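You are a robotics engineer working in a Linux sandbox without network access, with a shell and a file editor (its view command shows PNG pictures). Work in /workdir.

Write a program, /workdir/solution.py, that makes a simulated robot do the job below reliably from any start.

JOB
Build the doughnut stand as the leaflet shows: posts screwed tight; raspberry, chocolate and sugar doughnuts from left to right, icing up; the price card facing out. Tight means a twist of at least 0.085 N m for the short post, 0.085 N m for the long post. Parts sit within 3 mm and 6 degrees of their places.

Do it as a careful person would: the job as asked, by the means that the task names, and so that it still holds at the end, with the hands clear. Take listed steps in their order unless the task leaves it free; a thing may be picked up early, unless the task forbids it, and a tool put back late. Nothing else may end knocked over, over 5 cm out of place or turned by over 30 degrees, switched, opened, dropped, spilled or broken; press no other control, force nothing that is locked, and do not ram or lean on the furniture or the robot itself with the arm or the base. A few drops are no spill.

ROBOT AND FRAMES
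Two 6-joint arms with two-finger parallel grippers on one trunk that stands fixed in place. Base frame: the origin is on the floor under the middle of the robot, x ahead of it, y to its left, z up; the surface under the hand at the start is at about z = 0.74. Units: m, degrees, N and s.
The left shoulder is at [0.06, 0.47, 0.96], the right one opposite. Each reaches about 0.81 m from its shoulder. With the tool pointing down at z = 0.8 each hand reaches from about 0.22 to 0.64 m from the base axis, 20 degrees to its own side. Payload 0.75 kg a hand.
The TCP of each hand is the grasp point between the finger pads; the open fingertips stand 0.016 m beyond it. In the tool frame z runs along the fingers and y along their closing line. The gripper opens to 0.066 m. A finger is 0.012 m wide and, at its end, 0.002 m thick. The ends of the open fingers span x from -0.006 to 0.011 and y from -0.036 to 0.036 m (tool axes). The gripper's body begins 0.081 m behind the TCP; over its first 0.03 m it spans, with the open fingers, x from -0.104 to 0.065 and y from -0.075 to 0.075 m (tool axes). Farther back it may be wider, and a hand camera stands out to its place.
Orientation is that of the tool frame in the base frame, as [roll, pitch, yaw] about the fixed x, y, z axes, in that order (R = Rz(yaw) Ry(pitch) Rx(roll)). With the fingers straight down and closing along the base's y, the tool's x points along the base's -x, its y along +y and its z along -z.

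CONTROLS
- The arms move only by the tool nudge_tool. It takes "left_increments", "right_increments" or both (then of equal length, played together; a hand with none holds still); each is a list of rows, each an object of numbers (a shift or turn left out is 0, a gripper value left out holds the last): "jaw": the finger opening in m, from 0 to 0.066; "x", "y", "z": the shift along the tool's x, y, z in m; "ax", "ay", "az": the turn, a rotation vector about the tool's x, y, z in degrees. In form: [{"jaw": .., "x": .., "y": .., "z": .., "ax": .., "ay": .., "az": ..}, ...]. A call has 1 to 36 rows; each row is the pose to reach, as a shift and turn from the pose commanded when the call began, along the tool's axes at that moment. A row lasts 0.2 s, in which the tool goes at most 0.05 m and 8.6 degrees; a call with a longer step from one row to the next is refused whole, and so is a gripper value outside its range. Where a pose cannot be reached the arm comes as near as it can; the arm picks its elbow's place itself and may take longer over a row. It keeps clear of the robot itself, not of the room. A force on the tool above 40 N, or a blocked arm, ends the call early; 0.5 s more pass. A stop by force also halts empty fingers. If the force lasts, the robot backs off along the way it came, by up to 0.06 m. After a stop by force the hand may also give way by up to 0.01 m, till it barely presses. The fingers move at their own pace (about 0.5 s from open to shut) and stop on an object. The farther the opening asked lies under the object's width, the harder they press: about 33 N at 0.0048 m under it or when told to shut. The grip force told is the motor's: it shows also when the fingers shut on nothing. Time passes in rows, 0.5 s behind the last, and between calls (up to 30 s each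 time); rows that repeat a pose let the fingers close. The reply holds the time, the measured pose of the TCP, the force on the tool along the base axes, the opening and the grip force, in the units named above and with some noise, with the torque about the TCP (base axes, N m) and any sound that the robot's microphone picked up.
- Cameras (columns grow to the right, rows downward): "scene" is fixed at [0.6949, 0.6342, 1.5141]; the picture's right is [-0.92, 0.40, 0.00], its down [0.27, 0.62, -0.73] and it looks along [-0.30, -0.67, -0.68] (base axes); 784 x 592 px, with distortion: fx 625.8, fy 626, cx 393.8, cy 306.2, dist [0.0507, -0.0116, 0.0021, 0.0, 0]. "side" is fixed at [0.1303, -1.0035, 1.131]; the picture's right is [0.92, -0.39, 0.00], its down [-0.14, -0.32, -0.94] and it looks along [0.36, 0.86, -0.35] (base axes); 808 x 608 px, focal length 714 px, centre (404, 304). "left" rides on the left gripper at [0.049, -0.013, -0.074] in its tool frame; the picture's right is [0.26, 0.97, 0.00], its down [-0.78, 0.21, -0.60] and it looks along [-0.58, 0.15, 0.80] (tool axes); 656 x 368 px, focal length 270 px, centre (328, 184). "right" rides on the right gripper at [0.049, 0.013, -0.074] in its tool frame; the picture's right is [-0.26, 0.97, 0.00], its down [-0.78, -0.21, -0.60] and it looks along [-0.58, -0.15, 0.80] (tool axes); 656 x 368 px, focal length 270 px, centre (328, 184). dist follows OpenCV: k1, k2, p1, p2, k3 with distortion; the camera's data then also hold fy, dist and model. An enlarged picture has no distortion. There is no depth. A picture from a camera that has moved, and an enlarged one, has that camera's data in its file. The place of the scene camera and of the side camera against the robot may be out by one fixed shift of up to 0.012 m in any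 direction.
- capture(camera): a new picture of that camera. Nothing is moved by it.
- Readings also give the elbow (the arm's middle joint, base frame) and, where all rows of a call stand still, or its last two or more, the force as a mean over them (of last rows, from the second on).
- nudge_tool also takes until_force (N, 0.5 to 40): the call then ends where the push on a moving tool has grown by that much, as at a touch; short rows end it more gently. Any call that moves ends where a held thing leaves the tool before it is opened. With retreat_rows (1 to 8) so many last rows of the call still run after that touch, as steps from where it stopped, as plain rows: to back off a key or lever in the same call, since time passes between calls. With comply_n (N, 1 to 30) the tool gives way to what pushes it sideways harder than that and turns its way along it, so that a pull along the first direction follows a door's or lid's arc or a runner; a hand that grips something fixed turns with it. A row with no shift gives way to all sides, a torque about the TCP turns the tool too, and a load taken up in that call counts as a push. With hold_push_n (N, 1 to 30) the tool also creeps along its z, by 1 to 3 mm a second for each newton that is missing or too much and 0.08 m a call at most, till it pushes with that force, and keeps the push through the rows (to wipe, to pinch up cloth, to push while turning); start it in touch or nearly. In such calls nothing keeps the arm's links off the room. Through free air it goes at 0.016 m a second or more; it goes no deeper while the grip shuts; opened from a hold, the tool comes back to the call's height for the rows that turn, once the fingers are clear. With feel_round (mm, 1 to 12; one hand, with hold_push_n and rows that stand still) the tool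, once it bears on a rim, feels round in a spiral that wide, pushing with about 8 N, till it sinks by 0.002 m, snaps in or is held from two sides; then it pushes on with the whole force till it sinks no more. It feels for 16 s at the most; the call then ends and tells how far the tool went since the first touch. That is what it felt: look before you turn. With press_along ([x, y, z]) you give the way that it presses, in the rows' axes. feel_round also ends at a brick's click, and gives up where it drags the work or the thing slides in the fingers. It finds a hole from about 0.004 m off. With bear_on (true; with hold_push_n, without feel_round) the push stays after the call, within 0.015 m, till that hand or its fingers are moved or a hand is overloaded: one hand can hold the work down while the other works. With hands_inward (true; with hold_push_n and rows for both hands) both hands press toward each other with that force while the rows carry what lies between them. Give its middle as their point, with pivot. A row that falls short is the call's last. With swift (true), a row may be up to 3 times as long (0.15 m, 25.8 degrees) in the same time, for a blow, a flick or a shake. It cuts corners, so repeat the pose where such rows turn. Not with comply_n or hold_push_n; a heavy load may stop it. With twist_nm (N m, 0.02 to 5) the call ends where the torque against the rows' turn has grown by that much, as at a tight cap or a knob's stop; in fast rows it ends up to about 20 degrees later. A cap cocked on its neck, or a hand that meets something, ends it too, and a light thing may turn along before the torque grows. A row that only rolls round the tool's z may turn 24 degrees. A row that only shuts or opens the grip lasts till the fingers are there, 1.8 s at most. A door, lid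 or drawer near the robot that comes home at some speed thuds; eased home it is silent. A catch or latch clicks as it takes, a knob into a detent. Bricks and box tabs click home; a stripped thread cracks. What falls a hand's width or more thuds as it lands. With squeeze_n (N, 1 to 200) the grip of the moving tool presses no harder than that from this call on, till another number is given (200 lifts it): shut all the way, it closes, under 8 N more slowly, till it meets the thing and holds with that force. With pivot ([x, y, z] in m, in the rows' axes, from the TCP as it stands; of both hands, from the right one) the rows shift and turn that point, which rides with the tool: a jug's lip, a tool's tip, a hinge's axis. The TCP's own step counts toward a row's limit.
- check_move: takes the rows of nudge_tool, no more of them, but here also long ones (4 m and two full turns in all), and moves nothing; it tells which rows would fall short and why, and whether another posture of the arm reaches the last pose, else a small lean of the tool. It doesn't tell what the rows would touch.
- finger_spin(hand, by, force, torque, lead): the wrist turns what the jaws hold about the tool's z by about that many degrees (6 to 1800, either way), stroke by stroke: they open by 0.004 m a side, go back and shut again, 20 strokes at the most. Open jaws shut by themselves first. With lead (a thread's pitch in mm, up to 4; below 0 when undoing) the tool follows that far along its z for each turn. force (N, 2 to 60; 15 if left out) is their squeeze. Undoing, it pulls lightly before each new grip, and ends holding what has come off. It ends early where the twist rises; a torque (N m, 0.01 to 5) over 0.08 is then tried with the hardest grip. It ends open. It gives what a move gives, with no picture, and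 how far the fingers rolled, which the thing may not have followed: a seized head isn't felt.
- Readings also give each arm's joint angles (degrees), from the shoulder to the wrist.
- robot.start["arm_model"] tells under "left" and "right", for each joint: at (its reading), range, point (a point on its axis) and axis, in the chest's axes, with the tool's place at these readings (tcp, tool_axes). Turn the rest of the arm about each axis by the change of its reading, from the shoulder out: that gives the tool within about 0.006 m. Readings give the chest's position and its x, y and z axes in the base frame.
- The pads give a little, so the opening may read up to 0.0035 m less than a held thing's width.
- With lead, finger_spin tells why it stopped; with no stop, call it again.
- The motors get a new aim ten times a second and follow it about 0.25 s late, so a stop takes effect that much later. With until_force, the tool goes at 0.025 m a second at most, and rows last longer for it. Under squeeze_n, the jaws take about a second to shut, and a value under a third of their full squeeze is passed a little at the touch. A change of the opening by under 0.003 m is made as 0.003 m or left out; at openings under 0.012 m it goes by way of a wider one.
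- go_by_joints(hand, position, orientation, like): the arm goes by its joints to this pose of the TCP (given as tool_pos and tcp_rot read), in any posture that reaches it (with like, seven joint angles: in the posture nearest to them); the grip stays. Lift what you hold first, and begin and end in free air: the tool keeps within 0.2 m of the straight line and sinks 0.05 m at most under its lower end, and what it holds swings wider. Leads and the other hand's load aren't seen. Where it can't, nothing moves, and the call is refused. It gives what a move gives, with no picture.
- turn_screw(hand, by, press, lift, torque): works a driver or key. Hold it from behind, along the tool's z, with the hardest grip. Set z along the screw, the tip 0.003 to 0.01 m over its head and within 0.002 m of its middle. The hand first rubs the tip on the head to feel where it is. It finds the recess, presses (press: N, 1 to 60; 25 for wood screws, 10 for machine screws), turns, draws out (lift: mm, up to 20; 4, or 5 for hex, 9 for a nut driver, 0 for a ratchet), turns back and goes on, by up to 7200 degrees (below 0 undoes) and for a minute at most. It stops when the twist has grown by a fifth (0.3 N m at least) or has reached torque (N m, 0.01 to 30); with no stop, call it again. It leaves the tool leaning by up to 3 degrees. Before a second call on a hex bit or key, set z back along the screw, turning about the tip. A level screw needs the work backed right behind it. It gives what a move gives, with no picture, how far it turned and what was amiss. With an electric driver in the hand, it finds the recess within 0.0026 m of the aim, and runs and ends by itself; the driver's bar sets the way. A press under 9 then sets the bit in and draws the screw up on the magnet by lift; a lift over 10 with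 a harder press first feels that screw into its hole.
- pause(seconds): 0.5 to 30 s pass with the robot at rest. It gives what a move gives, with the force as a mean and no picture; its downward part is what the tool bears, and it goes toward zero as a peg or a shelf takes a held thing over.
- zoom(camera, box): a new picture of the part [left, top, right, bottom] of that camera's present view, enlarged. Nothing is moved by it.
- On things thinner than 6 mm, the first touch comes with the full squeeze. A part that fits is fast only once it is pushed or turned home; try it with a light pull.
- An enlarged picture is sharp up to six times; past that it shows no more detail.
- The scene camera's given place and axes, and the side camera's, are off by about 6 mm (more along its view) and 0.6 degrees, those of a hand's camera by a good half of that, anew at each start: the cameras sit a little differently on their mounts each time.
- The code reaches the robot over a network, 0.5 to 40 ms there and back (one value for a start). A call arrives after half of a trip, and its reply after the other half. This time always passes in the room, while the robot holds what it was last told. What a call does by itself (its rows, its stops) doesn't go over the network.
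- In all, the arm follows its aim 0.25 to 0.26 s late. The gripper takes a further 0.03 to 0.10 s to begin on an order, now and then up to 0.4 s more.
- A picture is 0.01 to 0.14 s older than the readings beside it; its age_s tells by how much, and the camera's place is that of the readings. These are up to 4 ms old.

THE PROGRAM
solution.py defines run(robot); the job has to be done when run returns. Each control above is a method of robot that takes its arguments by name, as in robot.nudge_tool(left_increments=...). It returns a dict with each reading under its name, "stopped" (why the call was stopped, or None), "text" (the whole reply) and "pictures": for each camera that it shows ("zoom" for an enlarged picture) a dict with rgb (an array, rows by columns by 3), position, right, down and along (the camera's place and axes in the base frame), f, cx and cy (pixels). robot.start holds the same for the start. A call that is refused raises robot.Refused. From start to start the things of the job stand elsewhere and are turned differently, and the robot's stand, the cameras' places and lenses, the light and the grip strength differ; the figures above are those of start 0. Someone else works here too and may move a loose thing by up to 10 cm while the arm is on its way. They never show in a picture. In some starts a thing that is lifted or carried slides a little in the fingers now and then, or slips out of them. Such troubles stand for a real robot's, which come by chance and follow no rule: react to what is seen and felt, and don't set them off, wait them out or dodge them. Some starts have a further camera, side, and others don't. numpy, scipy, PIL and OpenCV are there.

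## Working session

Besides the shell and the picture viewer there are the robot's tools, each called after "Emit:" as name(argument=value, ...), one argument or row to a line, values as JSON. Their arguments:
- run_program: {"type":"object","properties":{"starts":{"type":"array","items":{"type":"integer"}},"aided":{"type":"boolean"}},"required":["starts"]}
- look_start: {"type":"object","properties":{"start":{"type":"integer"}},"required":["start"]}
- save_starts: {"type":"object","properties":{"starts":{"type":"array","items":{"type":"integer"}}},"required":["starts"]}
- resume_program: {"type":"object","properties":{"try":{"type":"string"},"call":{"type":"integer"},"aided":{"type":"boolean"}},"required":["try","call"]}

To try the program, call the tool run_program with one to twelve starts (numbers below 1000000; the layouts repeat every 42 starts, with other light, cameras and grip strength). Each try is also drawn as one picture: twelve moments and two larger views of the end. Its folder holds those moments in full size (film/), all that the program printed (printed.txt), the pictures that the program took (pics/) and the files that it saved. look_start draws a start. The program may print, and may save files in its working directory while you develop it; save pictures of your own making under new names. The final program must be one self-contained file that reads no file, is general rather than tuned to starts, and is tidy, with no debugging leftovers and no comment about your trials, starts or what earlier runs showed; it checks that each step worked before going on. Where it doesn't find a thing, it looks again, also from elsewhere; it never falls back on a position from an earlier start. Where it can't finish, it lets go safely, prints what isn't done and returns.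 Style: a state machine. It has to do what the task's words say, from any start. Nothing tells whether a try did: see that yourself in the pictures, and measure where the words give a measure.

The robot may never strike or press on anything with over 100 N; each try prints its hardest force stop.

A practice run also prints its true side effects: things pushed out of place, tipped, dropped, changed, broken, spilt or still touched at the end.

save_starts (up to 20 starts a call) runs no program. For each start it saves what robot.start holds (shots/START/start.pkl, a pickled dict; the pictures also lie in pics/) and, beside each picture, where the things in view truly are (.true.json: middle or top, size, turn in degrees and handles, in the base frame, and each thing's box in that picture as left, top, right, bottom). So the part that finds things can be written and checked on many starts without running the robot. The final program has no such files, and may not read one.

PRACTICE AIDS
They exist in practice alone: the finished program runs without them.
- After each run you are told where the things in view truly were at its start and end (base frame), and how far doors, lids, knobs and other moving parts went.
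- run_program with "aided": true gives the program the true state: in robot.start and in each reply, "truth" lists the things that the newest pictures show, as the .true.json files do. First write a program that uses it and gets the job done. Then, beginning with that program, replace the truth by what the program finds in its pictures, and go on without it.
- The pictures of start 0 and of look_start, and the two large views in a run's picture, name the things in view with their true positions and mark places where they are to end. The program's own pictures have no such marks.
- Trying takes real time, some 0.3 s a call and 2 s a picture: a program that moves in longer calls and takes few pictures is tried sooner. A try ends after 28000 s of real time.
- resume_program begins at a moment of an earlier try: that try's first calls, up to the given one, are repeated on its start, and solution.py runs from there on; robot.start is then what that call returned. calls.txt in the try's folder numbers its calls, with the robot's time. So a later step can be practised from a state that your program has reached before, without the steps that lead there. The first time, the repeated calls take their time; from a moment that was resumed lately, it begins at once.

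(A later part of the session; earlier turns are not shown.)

```bash
cd /workdir; cat src/70_skills.py
```

```text
# ---------------------------------------------------------------- looking, taking and putting
HOVER, CARD_HOVER = 0.035, 0.033
LEAST_SUPPORT = 0.45                    # the share of a part's outline that has to show where it is thought to be
PECKS = 0.001 * np.array([0.0, 1.4, -1.4, 0.0, 2.8, -2.8, 0.7, -0.7, 4.2, -4.2])
CARD_TRIES = 0.001 * np.array([(0.0, 1.5), (0.0, 2.5), (0.8, 2.0), (-0.8, 2.0),     # beside the slot, and beyond its end
                               (1.6, 1.5), (-1.6, 1.5), (0.4, 3.0), (-0.4, 3.0)])
TIPPING_TILT, TIPPING_HEIGHT = -55, 0.056
TIGHT, POST_SQUEEZE = 0.085, 30         # N m, N
PROOF_TWISTS = 10 * (TIGHT,) + 3 * (0.07,) + 3 * (0.055,)   # a weak grip slips before the wrist feels the whole twist


class Fitter:
    """The two arms at the bench, and the moves that the job is made of."""

    def __init__(self, robot):
        self.arms = [Arm(robot, "left"), Arm(robot, "right")]
        self.bench = Bench()
        self.stand = self.bench.stand
        self.arm = self.arms[0]     # the arm at work; the other one is parked
        self.thing = None           # the part in its hand
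        self.held = None            # that part's pose in the tool frame
        self.mishaps = []           # the last places where the hand lost, missed or tipped a part

    # ---- getting about
    def park(self, arm):
        place = np.r_[arm.shoulder[:2] + (0.20, -0.10 * arm.side), 1.05]
        goal = arm.joints_for(pose(place, tool_rotation(-20 * arm.side)))
        if np.abs(goal - arm.q).max() > 6:
            travel(arm, goal, self.bench.obstacles() + [BLANKET], 0.22)

    def use(self, arm):
        for other in self.arms:
            if other is not arm:
                self.park(other)
        self.arm = arm

    def go(self, tool):
        travel(self.arm, self.arm.joints_for(tool), self.bench.obstacles())

    def back_off(self, way, most):
        """Draws the hand back the given way, as far as the arm can."""
        for distance in np.arange(most, 0.005, -0.01):
            path = self.arm.line_path(self.arm.tool, shifted(self.arm.tool, distance * way), 0.03)
            if path is not None:
                return self.arm.follow(path, learn=False)

    def look_at(self, target, distance, cover=(), **how):
        """A list with the view of the target from this far off, or an empty one if the arm cannot get there."""
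        obstacles = self.bench.obstacles() + list(cover)
        goal = viewpoint(self.arm, np.asarray(target), distance, obstacles, **how)
        if goal is None:
            return []
        travel(self.arm, goal, obstacles)
        return [self.arm.look()]

    def look_around(self, target, distance, cover=(), tilt=10):
        """Views of the target from up to three sides."""
        self.use(nearest_arm(self.arms, target))
        return [view for turn in (-60, 0, 60) for view in self.look_at(target, distance, cover, turn=turn, least_tilt=tilt)]

    # ---- finding things
    def survey(self, shift):
        """Looks the whole table over with both hands, calibrating them the first time."""
        views = []
        for arm in self.arms:
            self.use(arm)
            if arm.jaw < 0.06:
                self.park(arm)
                arm.grip(WIDE_OPEN)
            for x, y in SURVEY_SPOTS:
                views += self.look_at((x + shift[0], -arm.side * y + shift[1], TABLE), 0.38, [BLANKET])
            if arm not in self.stand.tips:
                views += self.calibrate(views)
        atlas, bench = Atlas(views), self.bench
        if bench.holder is not None:
            self.find_base(self.stand.pose, atlas)
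        bench.read(atlas)
        if not all(bench.twists):
            for place in [bench.rack[:3, 3]] + [self.stand.place(STUDS[1])] * all(bench.built):
                views += self.look_around(place + 0.06 * UP, 0.24, [BLANKET], tilt=20)
            bench.read_posts(Atlas(views))
        if bench.unchecked is not None:
            self.read_stack(bench.unchecked)
        for thing in bench.parts():
            doubtful = thing.kind == OVERTURNED or any(flat_distance(thing.place, place) < 0.07 for place in self.mishaps)
            if thing.is_round and (doubtful or not bench.lies_flat(thing)) and not self.study(thing) and doubtful:
                bench.things.remove(thing)
        self.search(views)

    def search(self, views):
        """Seeks the parts that are missing, with a closer look at the base, the last mishaps' places and the posts."""
        bench = self.bench
        kinds = [kind for kind in ("disc", *POST_LENGTHS, OVERTURNED) if bench.missing(kind)]
        for place in [self.stand.pose[:3, 3], *self.mishaps] if kinds else ():
            views = views + self.look_around(place, 0.27, [BLANKET], tilt=0)
        for kind in kinds:
            for _ in range(bench.missing(kind)):
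                if not any(self.study(thing) and bench.adopt(thing) for thing in bench.seek(kind, views)):
                    break
        for stud in range(3) if bench.missing(OVERTURNED) and all(bench.twists) else ():
            self.read_stack(stud)

    def note_mishap(self):
        self.mishaps = self.mishaps[-1:] + [np.r_[apply(self.arm.tool, 0.02 * UP)[:2], TABLE + 0.02]]

    def study(self, thing):
        """Finds from several sides how a part lies that may lean on something; tells whether it shows clearly."""
        views = self.look_around(thing.middle, 0.2)
        found, support = thing.fit_fallen(views)
        if support < LEAST_SUPPORT:
            return False
        middle = apply(found, thing.height / 2 * UP)
        thing.pose = pose(np.r_[middle[:2], self.bench.floor_at(middle)])
        sunken = max(thing.place[2] + min(thing.height / 2, thing.radius) - middle[2], 0.0) * UP
        found, middle = shifted(found, sunken), middle + sunken
        is_free = lean(found[:3, 2]) < 3.0 or thing.is_round and self.bench.lies_flat(thing)
        if not is_free or abs(middle[2] - thing.middle[2]) > 0.005:
            thing.pose = found
        if thing.is_ring:
            thing.kind = flavour_of(*top_colours(views, found))
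        return True

    def calibrate(self, views):
        guess, score = spot_slab(Atlas(views)) if self.stand.pose is None else (self.stand.pose, 1.0)
        if score < 0.3:
            raise Setback("the base is not in sight")
        obstacles, views = self.bench.obstacles(), []
        for q in calibration_poses(self.arm, guess, obstacles, 8):
            travel(self.arm, q, obstacles)
            views.append(self.arm.look())
        self.stand.calibrate_on(views, guess)
        return views

    def find_base(self, guess, atlas=None):
        """Measures the base's pose anew, from several sides if need be."""
        if atlas is not None:
            spotted, score = spot_slab(atlas)
            guess = spotted if score > 0.3 else guess
        for distance, turn in ((0.28, 0), (0.34, 70), (0.34, -70), (0.40, 0), (0.22, 35), (0.22, -35)):
            for view in self.look_at(guess[:3, 3], distance, [BLANKET], turn=turn):
                found = self.stand.locate(view, guess)
                if found is not None:
                    self.stand.pose = levelled(found, MARBLE)
                    return
        raise Setback("the base is not in sight")

    def see_base(self, view):
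        """The base's pose from this view or, if that shows too little of it, from another look and back here."""
        seen, q, known = self.stand.track(view), self.arm.q, self.stand.pose
        if seen is not None:
            return seen
        glance = plan_glance(self.arm, self.bench)
        if glance is not None:
            self.go(glance)
            seen = self.stand.track(self.arm.look())
        if seen is None:
            self.find_base(known)
            seen = self.stand.pose
            if np.max(flat_distance(apply(known, STUDS), apply(seen, STUDS))) > 0.004:
                raise Setback("the base is not where it was")
        travel(self.arm, q, self.bench.obstacles())
        return seen

    def measure(self, thing, views, rough):
        """Fits a part to the views; gives how far from its last known place it lies."""
        if thing.is_round and self.bench.lies_flat(thing):
            thing.pose = pose(np.r_[thing.place[:2], self.bench.floor_at(thing.place)])
            spread = (0.01, 0.01, 0.0001, 0.01, 0.01, 0.01)
        elif thing.is_round:
            spread = (0.01, 0.01, 0.0005, 1.0, 1.0, 0.01)
        elif thing.kind == "card":
            spread = (0.01, 0.01, 0.001, 3.0, 0.5, 6.0)
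        else:
            spread = (0.006, 0.006, 0.0015, 2.0, 2.0, 0.01)
        found, support = thing.fit(views, thing.pose, spread, rough)
        if support < LEAST_SUPPORT:
            raise Setback(f"the {thing.kind} is not where it was")
        moved, thing.pose = flat_distance(found[:3, 3], thing.place), found
        return moved

    def measure_held(self, view):
        """Looks how the part lies in the fingers; gives by how much (degrees) it has swung there."""
        if self.thing.kind == "card":
            return 0.0
        found, support = self.thing.fit_held(view, self.held)
        if support < 0.5:
            return 0.0
        swing = lean(found[:3, 2] @ self.held[:3, :3])
        self.hold(self.thing, found)
        return swing

    # ---- taking and letting go
    def hold(self, thing, held):
        self.thing, self.held = thing, held
        self.arm.load = None if thing is None else apply(held, thing.hull_points())

    def is_gripping(self, thing):
        return thing.grip_range[0] < self.arm.opening < thing.grip_range[1]

    def close_on(self, thing):
        self.arm.grip(0.0, thing.squeeze, rows=9 if thing.is_ring else 5)
        if not self.is_gripping(thing):
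            self.arm.grip(thing.open_jaw)
            raise Setback(f"the fingers missed the {thing.kind}")
        self.hold(thing, thing.in_grip(self.arm.tool))

    def pick(self, arm, thing, rotation):
        """Takes a part and lifts it; False if it lay elsewhere than thought, so that the grip needs a new plan."""
        self.use(arm)
        arm.jaw, views, known = thing.open_jaw, [], thing.pose
        if not thing.is_round:
            facing = heading(thing.pose[:3, 1]) if thing.kind == "card" else arm.bearing(thing.place)
            for aside in (0, 50) if thing.kind == "card" else (50,):
                views += self.look_at(apply(thing.pose, 0.7 * thing.height * UP), 0.17, least_tilt=10,
                                      turn=wrap(arm.bearing(thing.place) - facing + aside))
        self.go(thing.grip_pose(rotation) @ pose((0.0, 0.0, -APPROACH)))
        views.append(arm.look())
        if self.measure(thing, views, rough=True) > 0.008:
            return False
        if thing.kind == "card":
            rotation = rot_z(heading(thing.pose[:3, 0]) - heading(known[:3, 0])) @ rotation
        arm.line(thing.grip_pose(rotation) @ pose((0.0, 0.0, -0.028)))
        self.measure(thing, views[:-1] + [arm.look()], rough=False)
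        grip = thing.grip_pose(rotation)
        arm.line(grip @ pose((0.0, 0.0, -0.008)), 0.03)
        arm.line(grip, 0.01)
        arm.settle(grip, level=0.001, tries=3)
        self.close_on(thing)
        self.bench.things.remove(thing)
        arm.line(shifted(arm.tool, (0.025 if thing.is_round else 0.038) * UP), 0.03)
        self.check_hold()
        self.measure_held(arm.look())
        return True

    def check_hold(self):
        if not self.is_gripping(self.thing):
            raise Setback(f"the {self.thing.kind} slipped out of the fingers")

    def let_go(self):
        """Opens the fingers and draws the hand back."""
        self.arm.grip(self.thing.release_jaw, self.thing.squeeze, rows=4)
        self.hold(None, None)
        self.arm.line(self.arm.tool @ pose((0.0, 0.0, -0.035)))

    def lower(self, entry, depth, point=None, give=0.0033):
        """Lowers the hand from above the entry pose till it is depth under it or held up; gives how far under it got."""
        arm, point = self.arm, self.held[:3, 3] if point is None else point
        arm.line(shifted(entry, 0.008 * UP), 0.03)
        arm.line(shifted(entry, 0.002 * UP), 0.01)
        arm.settle(shifted(entry, 0.002 * UP), point, level=0.0005)
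        return self.press(entry, 0.0005, depth, point, 0.0015, give)

    def press(self, entry, start, depth, point, step, give=0.0033):
        for aim in np.r_[np.arange(start, depth, step), depth]:
            self.arm.line(shifted(entry, -aim * UP), 0.012, learn=False)
            sunk = apply(entry, point)[2] - apply(self.arm.tool, point)[2]
            if aim - sunk > give:
                break
        self.check_hold()
        return sunk

    def play(self, tool, point):
        """How far a point of the held part follows when the hand is moved to and fro along its closing line."""
        places = []
        for side in (1, -1, 0):
            self.arm.line(tool @ pose((0.0, 0.003 * side, 0.0)), 0.012, learn=False)
            places.append(apply(self.arm.tool, point))
        return abs((places[0] - places[1]) @ tool[:3, 1])

    # ---- moving things on the table
    def set_down(self, spot):
        tool = plan_put(self.arm, self.bench, self.thing, self.held, spot, HOVER, on_stand=False, caution=0.3)[1]
        if tool is None:
            raise Setback(f"there is no room to set the {self.thing.kind} down")
        self.go(shifted(tool, HOVER * UP))
        self.check_hold()
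        self.arm.line(shifted(tool, 0.008 * UP), 0.03)
        self.press(tool, -0.003, 0.0, self.held[:3, 3], 0.003)
        self.thing.pose = levelled(self.arm.tool @ self.held, spot[2, 3])
        self.thing.moves += 1
        self.bench.things.insert(0, self.thing)
        self.let_go()

    def put_aside(self):
        """Sets the held part down on a free spot, so that it can be taken with a better grip."""
        spots = Spots(self.bench, self.thing, nearest_arm(self.arms, self.stand.pose[:3, 3]))
        spot = spots.best(self.arm, self.held, tries=30)[1]
        if spot is None:
            raise Setback(f"there is no spot for the {self.thing.kind}")
        self.set_down(spot)

    def tip_over(self):
        """Swings a doughnut that was taken at a slant past the upright, and lets it tip on to its other side."""
        self.held = inverse(pose(TIPPING_HEIGHT * UP, tool_rotation(0, TIPPING_TILT)))
        self.put_aside()
        self.note_mishap()

    def free_hand(self):
        """Sets down whatever the hand still holds: the card on its holder, any other part on a free spot."""
        if self.thing is not None and self.is_gripping(self.thing):
            self.back_off(UP, 0.12)
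            if self.thing.kind == "card":
                self.set_down(self.bench.holder @ pose((0.0, 0.0, HOLDER_FLOOR)))
            else:
                self.put_aside()

    def ferry(self, thing, arm, rotation, spot):
        """Moves a part to a spot, having seen that the spot is bare."""
        self.use(arm)
        around = apply(spot, lathe([(radius, 0.005) for radius in (0.01, 0.02, 0.03)], 12))
        for view in self.look_at(spot[:3, 3], 0.25):
            bare = view.sample(view.ground, view.project(around[None])).mean()
            if bare < 0.6 and flat_distance(spot[:3, 3], thing.place) > 0.08:
                raise Setback("a spot that seemed free is taken")
        if self.pick(arm, thing, rotation):
            self.set_down(spot)

    def drag(self, arm, grip, shift):
        """Pulls the base along the table by one of its studs."""
        self.use(arm)
        arm.jaw, before = 0.03, self.stand.pose
        self.go(shifted(grip, 0.05 * UP))
        grip = self.see_base(arm.look()) @ inverse(before) @ grip
        arm.line(shifted(grip, 0.008 * UP), 0.03)
        arm.line(grip, 0.01)
        arm.settle(grip, tries=3)
        arm.grip(0.0, rows=5)
        arm.haul(shift)
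        arm.grip(0.0, rows=2)
        made = arm.tool[:3, 3] - grip[:3, 3]
        arm.grip(0.03)
        arm.line(shifted(arm.tool, 0.04 * UP))
        stud = min(STUDS, key=lambda stud: flat_distance(apply(before, stud), grip[:3, 3]))
        centres, turns = dragged(planar(before[:3, 3]), planar(before[:3, 0]), planar(stud), planar(made) / DRAG_STEP / 20)
        self.stand.pose = pose((centres[-1].real, centres[-1].imag, MARBLE), rot_z(np.angle(turns[-1], deg=True)))
        self.find_base(self.stand.pose)
        if np.max(flat_distance(apply(before, STUDS), self.stand.place(STUDS))) < 0.005:
            raise Setback("the base does not follow the pull")

    # ---- fitting the parts
    def plan_seat(self, local, hover):
        return plan_put(self.arm, self.bench, self.thing, self.held, self.stand.pose @ pose(local), hover, caution=0.3)

    def hover_over(self, local, hover):
        """Brings the held part over its place on the stand and looks; gives the part's pose there, as now seen."""
        for _ in range(3):
            tool = self.plan_seat(local, hover)[1]
            if tool is None:
                raise Setback(f"there is no room to fit the {self.thing.kind}")
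            seat = inverse(self.stand.pose) @ tool @ self.held
            self.go(shifted(tool, (hover + local[2] - seat[2, 3]) * UP))
            self.check_hold()
            view = self.arm.look()
            if self.measure_held(view) < 2.5:
                break
        return self.see_base(view) @ seat

    def seek_stud(self, entry, depth, caught, give):
        """Lowers the held part on to a stud, wiping to and fro if it is held up; gives how far it sank."""
        point = self.held[:3, 3]
        sunk = self.lower(entry, depth, give=give)
        if sunk < caught:
            self.play(shifted(entry, -(sunk + 0.002) * UP), point)
            sunk = self.press(entry, sunk + 0.002, max(depth, sunk + 0.002), point, 0.0015, give)
        return sunk

    def fit_disc(self, stud):
        for peck in PECKS:
            seat = self.hover_over(STUDS[stud], STUD_HEIGHT + 0.02)
            entry = shifted(seat, STUD_HEIGHT * UP) @ inverse(self.held) @ pose((peck, 0.0, 0.0))
            if (self.seek_stud(entry, 0.0065, 0.004, 0.0033) > 0.004
                    and self.press(entry, 0.009, STUD_HEIGHT, self.held[:3, 3], 0.003) > 0.013):
                self.bench.built[stud].append("disc")
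                self.let_go()
                return
            self.arm.line(shifted(entry, 0.01 * UP), 0.02, learn=False)
        raise Setback("the disc does not go on to its stud")

    def stands_over(self, seat):
        """Whether the held part shows upright and over this place."""
        self.measure_held(self.arm.look())
        part = self.arm.tool @ self.held
        return flat_distance(part[:3, 3], seat[:3, 3]) < 0.0045 and lean(part[:3, 2]) < 6.0

    def stand_post(self, stud):
        """Sets a post on its stud, where the thread begins."""
        for peck in PECKS:
            seat = self.hover_over(STUDS[stud] + THREAD_START * UP, 0.024)
            entry = shifted(seat, (STUD_HEIGHT - THREAD_START) * UP) @ inverse(self.held)
            entry = shifted(entry, peck * np.cross(entry[:3, 1], UP))
            sunk = self.seek_stud(entry, 0.008, 0.003, 0.0026)
            if (0.0005 < sunk < 0.006 and self.play(shifted(entry, (0.0012 - sunk) * UP), self.held[:3, 3]) < 0.0018
                    and self.stands_over(seat)):
                self.arm.line(shifted(entry, -(sunk + 0.001) * UP), 0.012, learn=False)
                self.bench.built[stud].append(self.thing.kind)
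                self.let_go()
                return
            self.arm.line(shifted(entry, 0.01 * UP), 0.02, learn=False)
        raise Setback("the post does not go on to its stud")

    def take_post(self, place):
        """Opens the fingers, turns the wrist all the way back, and grips the post afresh; gives where it holds it."""
        arm = self.arm
        arm.grip(0.03, rows=4)
        arm.settle(pose(place, tool_rotation(heading(-arm.tool[:3, 0]))), level=0.002, height=0.003, tries=2)
        arm.roll(-150 - arm.side * arm.q[5])
        arm.settle(pose(place, tool_rotation(heading(-arm.tool[:3, 0]))), level=0.001, height=0.0015, tries=3)
        arm.grip(0.0, POST_SQUEEZE, rows=5)
        if not 0.011 < arm.opening < 0.016:
            raise Setback("the fingers missed the post on its stud")
        return np.r_[place[:2], arm.tool[2, 3]]

    def bear_on_post(self, gripped, depth):
        """Presses the post lightly on to its thread, which otherwise may not bite."""
        self.arm.line(pose(gripped - depth * UP, tool_rotation(heading(-self.arm.tool[:3, 0]))), 0.012, learn=False)

    def reach_for_post(self, stud):
        """Brings the open fingers round the top of a post that stands on its stud; gives the tool's place."""
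        post = Thing(POSTS[stud], self.stand.pose @ pose(STUDS[stud] + THREAD_START * UP))
        self.use(nearest_arm(self.arms, post.place))
        arm, obstacles = self.arm, self.bench.obstacles()
        arm.jaw = post.open_jaw
        grips = [post.grip_pose(tool_rotation(arm.bearing(post.place) + turn)) for turn in range(-140, 141, 20)]
        above = cheapest((awkwardness(arm, [tool], arm.jaw, obstacles) + 6 * unseen_marble(arm, tool, self.stand), tool)
                         for tool in (shifted(grip, 0.03 * UP) for grip in grips))[1]
        if above is None:
            raise Setback("no hand can stand upright over the post")
        self.go(above)
        view = arm.look()
        post.pose = self.see_base(view) @ pose(STUDS[stud] + THREAD_START * UP)
        place = post.grip_pose(above[:3, :3])[:3, 3] - 0.005 * UP
        self.measure(post, [view], rough=True)
        arm.line(pose(place, above[:3, :3]), 0.03)
        return place

    def tighten(self, stud):
        """Runs a post down its thread, twists it till the fingers slip, and measures the twist that it withstands."""
        place, bench = self.reach_for_post(stud), self.bench
        arm = self.arm
        while bench.turns[stud] < THREAD_TURNS:
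            gripped = self.take_post(place - bench.turns[stud] * THREAD_PITCH * UP)
            self.bear_on_post(gripped, 0.0015)
            for _ in range(4):
                arm.roll(75)
                if arm.tool[2, 3] < gripped[2] + 0.0008:
                    bench.turns[stud] += 75 / 360
                else:
                    self.bear_on_post(gripped, 0.003)
                if bench.turns[stud] > THREAD_TURNS or flat_distance(arm.tool[:3, 3], place) > 0.004:
                    break
        place = place - THREAD_TURNS * THREAD_PITCH * UP
        for twist in PROOF_TWISTS:
            self.take_post(place)
            if not arm.roll(50, pace=5, twist_nm=twist):
                bench.twists[stud] = twist
                break
        for _ in range(3):
            self.take_post(place)
            arm.roll(35, pace=2.5)
        arm.grip(0.036, rows=4)
        arm.line(pose(place + 0.04 * UP, arm.tool[:3, :3]))
        if not bench.twists[stud]:
            raise Setback("the post does not come tight")

    def ring_seat(self, stud):
        """Where on the stand the next doughnut is to lie, and how far over that it clears the post."""
        height = self.bench.stack_top(stud) - MARBLE
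        return STUDS[stud] + height * UP, DISC_HEIGHT + POST_LENGTHS[POSTS[stud]] - height

    def lay_ring(self, stud, place):
        """Lets the held doughnut go a little over this place, centred as well as the arm can."""
        rotation = self.arm.tool[:3, :3]
        tool = pose(place + 0.003 * UP - rotation @ self.held[:3, 3], rotation)
        self.arm.line(tool, 0.012)
        self.arm.settle(tool, self.held[:3, 3], level=0.0006, height=0.002, tries=6)
        self.check_hold()
        self.bench.built[stud].append(self.thing.kind)
        self.let_go()

    def thread_ring(self, stud):
        local, over = self.ring_seat(stud)
        seat = self.hover_over(local, over + 0.015)
        tool = pose(seat[:3, 3] - self.arm.tool[:3, :3] @ self.held[:3, 3], self.arm.tool[:3, :3])
        entry = shifted(tool, (MARBLE + local[2] + over + 0.004 - seat[2, 3]) * UP)
        self.arm.line(entry, 0.02)
        self.arm.settle(entry, self.held[:3, 3], level=0.001, height=0.002, tries=3)
        self.arm.line(shifted(tool, 0.014 * UP), 0.035)
        self.lay_ring(stud, seat[:3, 3])

    def read_stack(self, stud):
        """Counts the doughnuts on a post from straight above; gives the top one, with its pose on the stand.

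        Where a view is unclear or shows something else than expected, it takes further ones.
        """
        built, readings = self.bench.built[stud], []
        eye, known = self.stand.place(STUDS[stud] + (DISC_HEIGHT + POST_LENGTHS[POSTS[stud]] + 0.105) * UP), len(built) - 2
        expected = known, FLAVOURS[stud] if known else None
        for arm, tool in plan_overhead(self.arms, self.bench, eye, self.arm):
            self.use(arm)
            arm.jaw = WIDE_OPEN
            self.go(tool)
            view = arm.look()
            base = self.see_base(view)
            foot = base @ pose(STUDS[stud] + DISC_HEIGHT * UP)
            support, count, ring = top_ring(view, foot, range(max(1, known - 1), known + 2))
            if ring is not None:
                ring.pose = levelled(inverse(base) @ ring.pose, DISC_HEIGHT + RING_HEIGHT * (count - 1))
            readings.append((support, (count, ring and ring.kind), ring))
            clear = [seen for support, seen, _ in readings if support > 0.75]
            if expected in clear or len(clear) > len(set(clear)):
                break
        support, seen, ring = max(readings, key=lambda reading: reading[0] + 0.2 * (reading[1] == expected),
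                                  default=(0.0, None, None))
        if support < LEAST_SUPPORT:
            raise Setback("the doughnut on the post does not show clearly")
        built[2:] = [FLAVOURS[stud]] * seen[0]
        if seen != expected:
            self.bench.unchecked = stud
        return ring

    def retake_ring(self, stud, ring):
        """Grips the top doughnut of a stack, given its pose on the stand; gives the base's pose as seen from there."""
        built, local = self.bench.built[stud], ring.pose
        ring.pose = self.stand.pose @ local
        built.pop()
        plan = plan_regrip(self.arms, self.bench, ring, self.arm)
        built.append(ring.kind)
        if plan is None:
            return None
        arm, grip = plan
        self.use(arm)
        arm.jaw = WIDE_OPEN
        self.go(grip @ pose((0.0, 0.0, -0.04)))
        base = self.see_base(arm.look())
        grip, ring.pose = shifted(grip, apply(base, local[:3, 3]) - ring.place), base @ local
        arm.line(grip @ pose((0.0, 0.0, -0.008)), 0.03)
        arm.line(grip, 0.01)
        arm.settle(grip, level=0.001, height=0.0015, tries=4)
        self.close_on(ring)
        built.pop()
        return base

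    def check_card(self):
        """Looks whether the card sits home in its slot; if it stands there awry, it is to be taken from there."""
        card, bench = Thing("card", self.stand.pose @ pose(SLOT)), self.bench
        self.use(nearest_arm(self.arms, card.place))
        self.arm.jaw = WIDE_OPEN
        views = self.look_around(card.middle, 0.2)
        card.pose, support = card.fit(views, card.pose, (0.002, 0.001, 0.003, 4.0, 4.0, 1.0), rough=False)
        bench.card_in_slot = support > LEAST_SUPPORT and card.place[2] < MARBLE + 0.003 and lean(card.pose[:3, 2]) < 6.0
        if support > LEAST_SUPPORT:
            bench.things = [card] * (not bench.card_in_slot) + [thing for thing in bench.things if thing.kind != "card"]

    def square_card(self):
        """Presses the card's lower edge on to the marble, which sets it square in the fingers, and sees how it then lies."""
        arm, places = self.arm, [SLOT + (x, 0.003, 0.0) for x in STUDS[::2, 0]]
        place = cheapest((self.plan_seat(place, 0.02)[0], place) for place in places)[1]
        if place is None:
            raise Setback("there is no room to set the card square")
        seat = self.hover_over(place, 0.02)
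        self.press(seat @ inverse(self.held), -0.008, 0.008, PAD, 0.003, give=0.0045)
        self.thing.pose = levelled(arm.tool @ self.held, seat[2, 3])
        held = self.thing.in_grip(arm.tool)
        arm.line(shifted(arm.tool, 0.018 * UP), 0.02, learn=False)
        self.hold(self.thing, held @ pose((card_slide(arm.look(), held), 0.0, 0.0)))

    def insert_card(self):
        """Puts one corner into the slot first, slides it to the slot's end, and then lets the card down level."""
        arm = self.arm
        for aside, beyond in CARD_TRIES:
            self.square_card()
            mouth = shifted(self.hover_over(SLOT, CARD_HOVER), BRASS[2] * UP)
            end = np.sign((arm.shoulder - mouth[:3, 3]) @ mouth[:3, 0])
            corner, middle = np.array([end * CARD[0] / 2, 0.0, 0.0]), self.held[:3, 3]

            def tool(outward, depth, slant):
                card = mouth @ pose(corner + (end * outward, aside, -depth), rot_y(end * slant)) @ pose(-corner)
                return card @ inverse(self.held)

            if self.lower(tool(-0.0025, 0.0, 7.0), 0.0055, apply(self.held, corner)) > 0.0025:
                for slant in (7.0, 4.0, 2.0, 0.0):
                    arm.line(tool(beyond, 0.006, slant), 0.01, learn=False)
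                level = tool(0.0, 0.0, 0.0)
                if (self.press(level, 0.006, 0.009, middle, 0.0015, 0.004) > 0.005
                        and self.play(tool(0.0, 0.0085, 0.0), middle) < 0.004
                        and self.press(level, 0.009, BRASS[2] + 0.001, middle, 0.0015, 0.0045) > BRASS[2] - 0.0025):
                    self.bench.card_in_slot = True
                    self.let_go()
                    return
            arm.line(shifted(arm.tool, 0.02 * UP), 0.02, learn=False)
        raise Setback("the card does not go into its slot")
```

```bash
cd /workdir; cat dev/show.py; cat dev/common.py | head -60; cd dev; python3 show.py 055_start58 3 656 77-82
```

```text
# show.py run cols width idx|a-b|tag ...
from common import *
lib(globals())
r=Run(sys.argv[1],globals());idx=[]
for a in sys.argv[4:]:
    if a[0].isdigit():
        p=a.split('-');idx+=list(range(int(p[0]),int(p[-1])+1))
    else:idx+=r.tagged(a)
idx=[i for i in idx if i<len(r.entries)]
sheet([r.rgb(i) for i in idx],'a.png',int(sys.argv[2]),int(sys.argv[3]),[f"{i} {r.entries[i]['tag']}" for i in idx])
import glob,pickle,sys,json,os
import numpy as np
np.set_printoptions(precision=2,suppress=True,linewidth=200)
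def source(parts=None):
    return ''.join(open(f).read() for f in sorted(glob.glob('/workdir/src/*.py')) if parts is None or int(os.path.basename(f)[:2])<=parts)
def lib(g,parts=None):
    src=source(parts);open('/tmp/sol_lib.py','w').write(src);exec(compile(src,'/tmp/sol_lib.py','exec'),g)
class Stub:
    class Refused(Exception):pass
    def __init__(s,n):s.start=pickle.load(open(f'/workdir/shots/{n}/start.pkl','rb'))
TRUTH=pickle.load(open('/workdir/dev/truth.pkl','rb'))

import cv2
class Run:
    """A logged try: views rebuilt offline."""
    def __init__(s,path,g,own_errors=True):
        s.path=path if '/' in path else f'/workdir/runs/{path}' if os.path.isdir(f'/workdir/runs/{path}') else sorted(glob.glob(f'/workdir/runs/{path}*'))[-1]
        s.log=pickle.load(open(s.path+'/log.pkl','rb'));s.n=int(s.path.split('start')[-1]);s.g=g
        s.robot=Stub(s.n if os.path.isdir(f"/workdir/shots/{s.n}") else s.n%42)
        s.entries=[e for e in s.log if e['kind']=='view'];s.notes=[e for e in s.log if e['kind']=='note'];s.calls=[e for e in s.log if e['kind']=='call']
        s.arms={h:g['Arm'](s.robot,h) for h in('left','right')}
        for h,a in s.arms.items():
            es=[e for e in s.entries if e['hand']==h]
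            if es:a.errors=es[-1]['errors'].copy()
    def rgb(s,i):return cv2.imdecode(np.frombuffer(s.entries[i]['png'],np.uint8),1)[...,::-1].copy()
    def view(s,i,then=False):
        e=s.entries[i];a=s.arms[e['hand']] if e['hand'] else None
        if a:
            a.q=e['q'];a.opening=e['opening'];a.table_tint=e['tint']
            if then:a.errors=e['errors'].copy()
        v=s.g['View'](dict(e['meta'],rgb=s.rgb(i)),a);v.index=i;return v
    def tagged(s,tag):return [e['index'] for e in s.entries if e['tag']==tag]
def sheet(ims,out,cols=3,w=520,labels=None):
    res=[]
    for k,im in enumerate(ims):
        im=np.asarray(im)
        if im.ndim==2:im=np.dstack([np.clip(im*255 if im.dtype!=np.uint8 else im,0,255).astype(np.uint8)]*3)
        im=cv2.resize(im[...,::-1].copy(),(w,int(im.shape[0]*w/im.shape[1])),interpolation=cv2.INTER_AREA if im.shape[1]>w else cv2.INTER_CUBIC)
        cv2.putText(im,str(labels[k] if labels else k),(4,14),0,0.5,(0,255,255),1);res.append(im)
    rows=[]
    for i in range(0,len(res),cols):
        r=res[i:i+cols];h=max(x.shape[0] for x in r)
        rows.append(np.hstack([np.pad(x,((0,h-x.shape[0]),(0,0),(0,0))) for x in r]+[np.zeros((h,w,3),np.uint8)]*(cols-len(r))))
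    cv2.imwrite('/workdir/out/'+out,np.vstack(rows))
```

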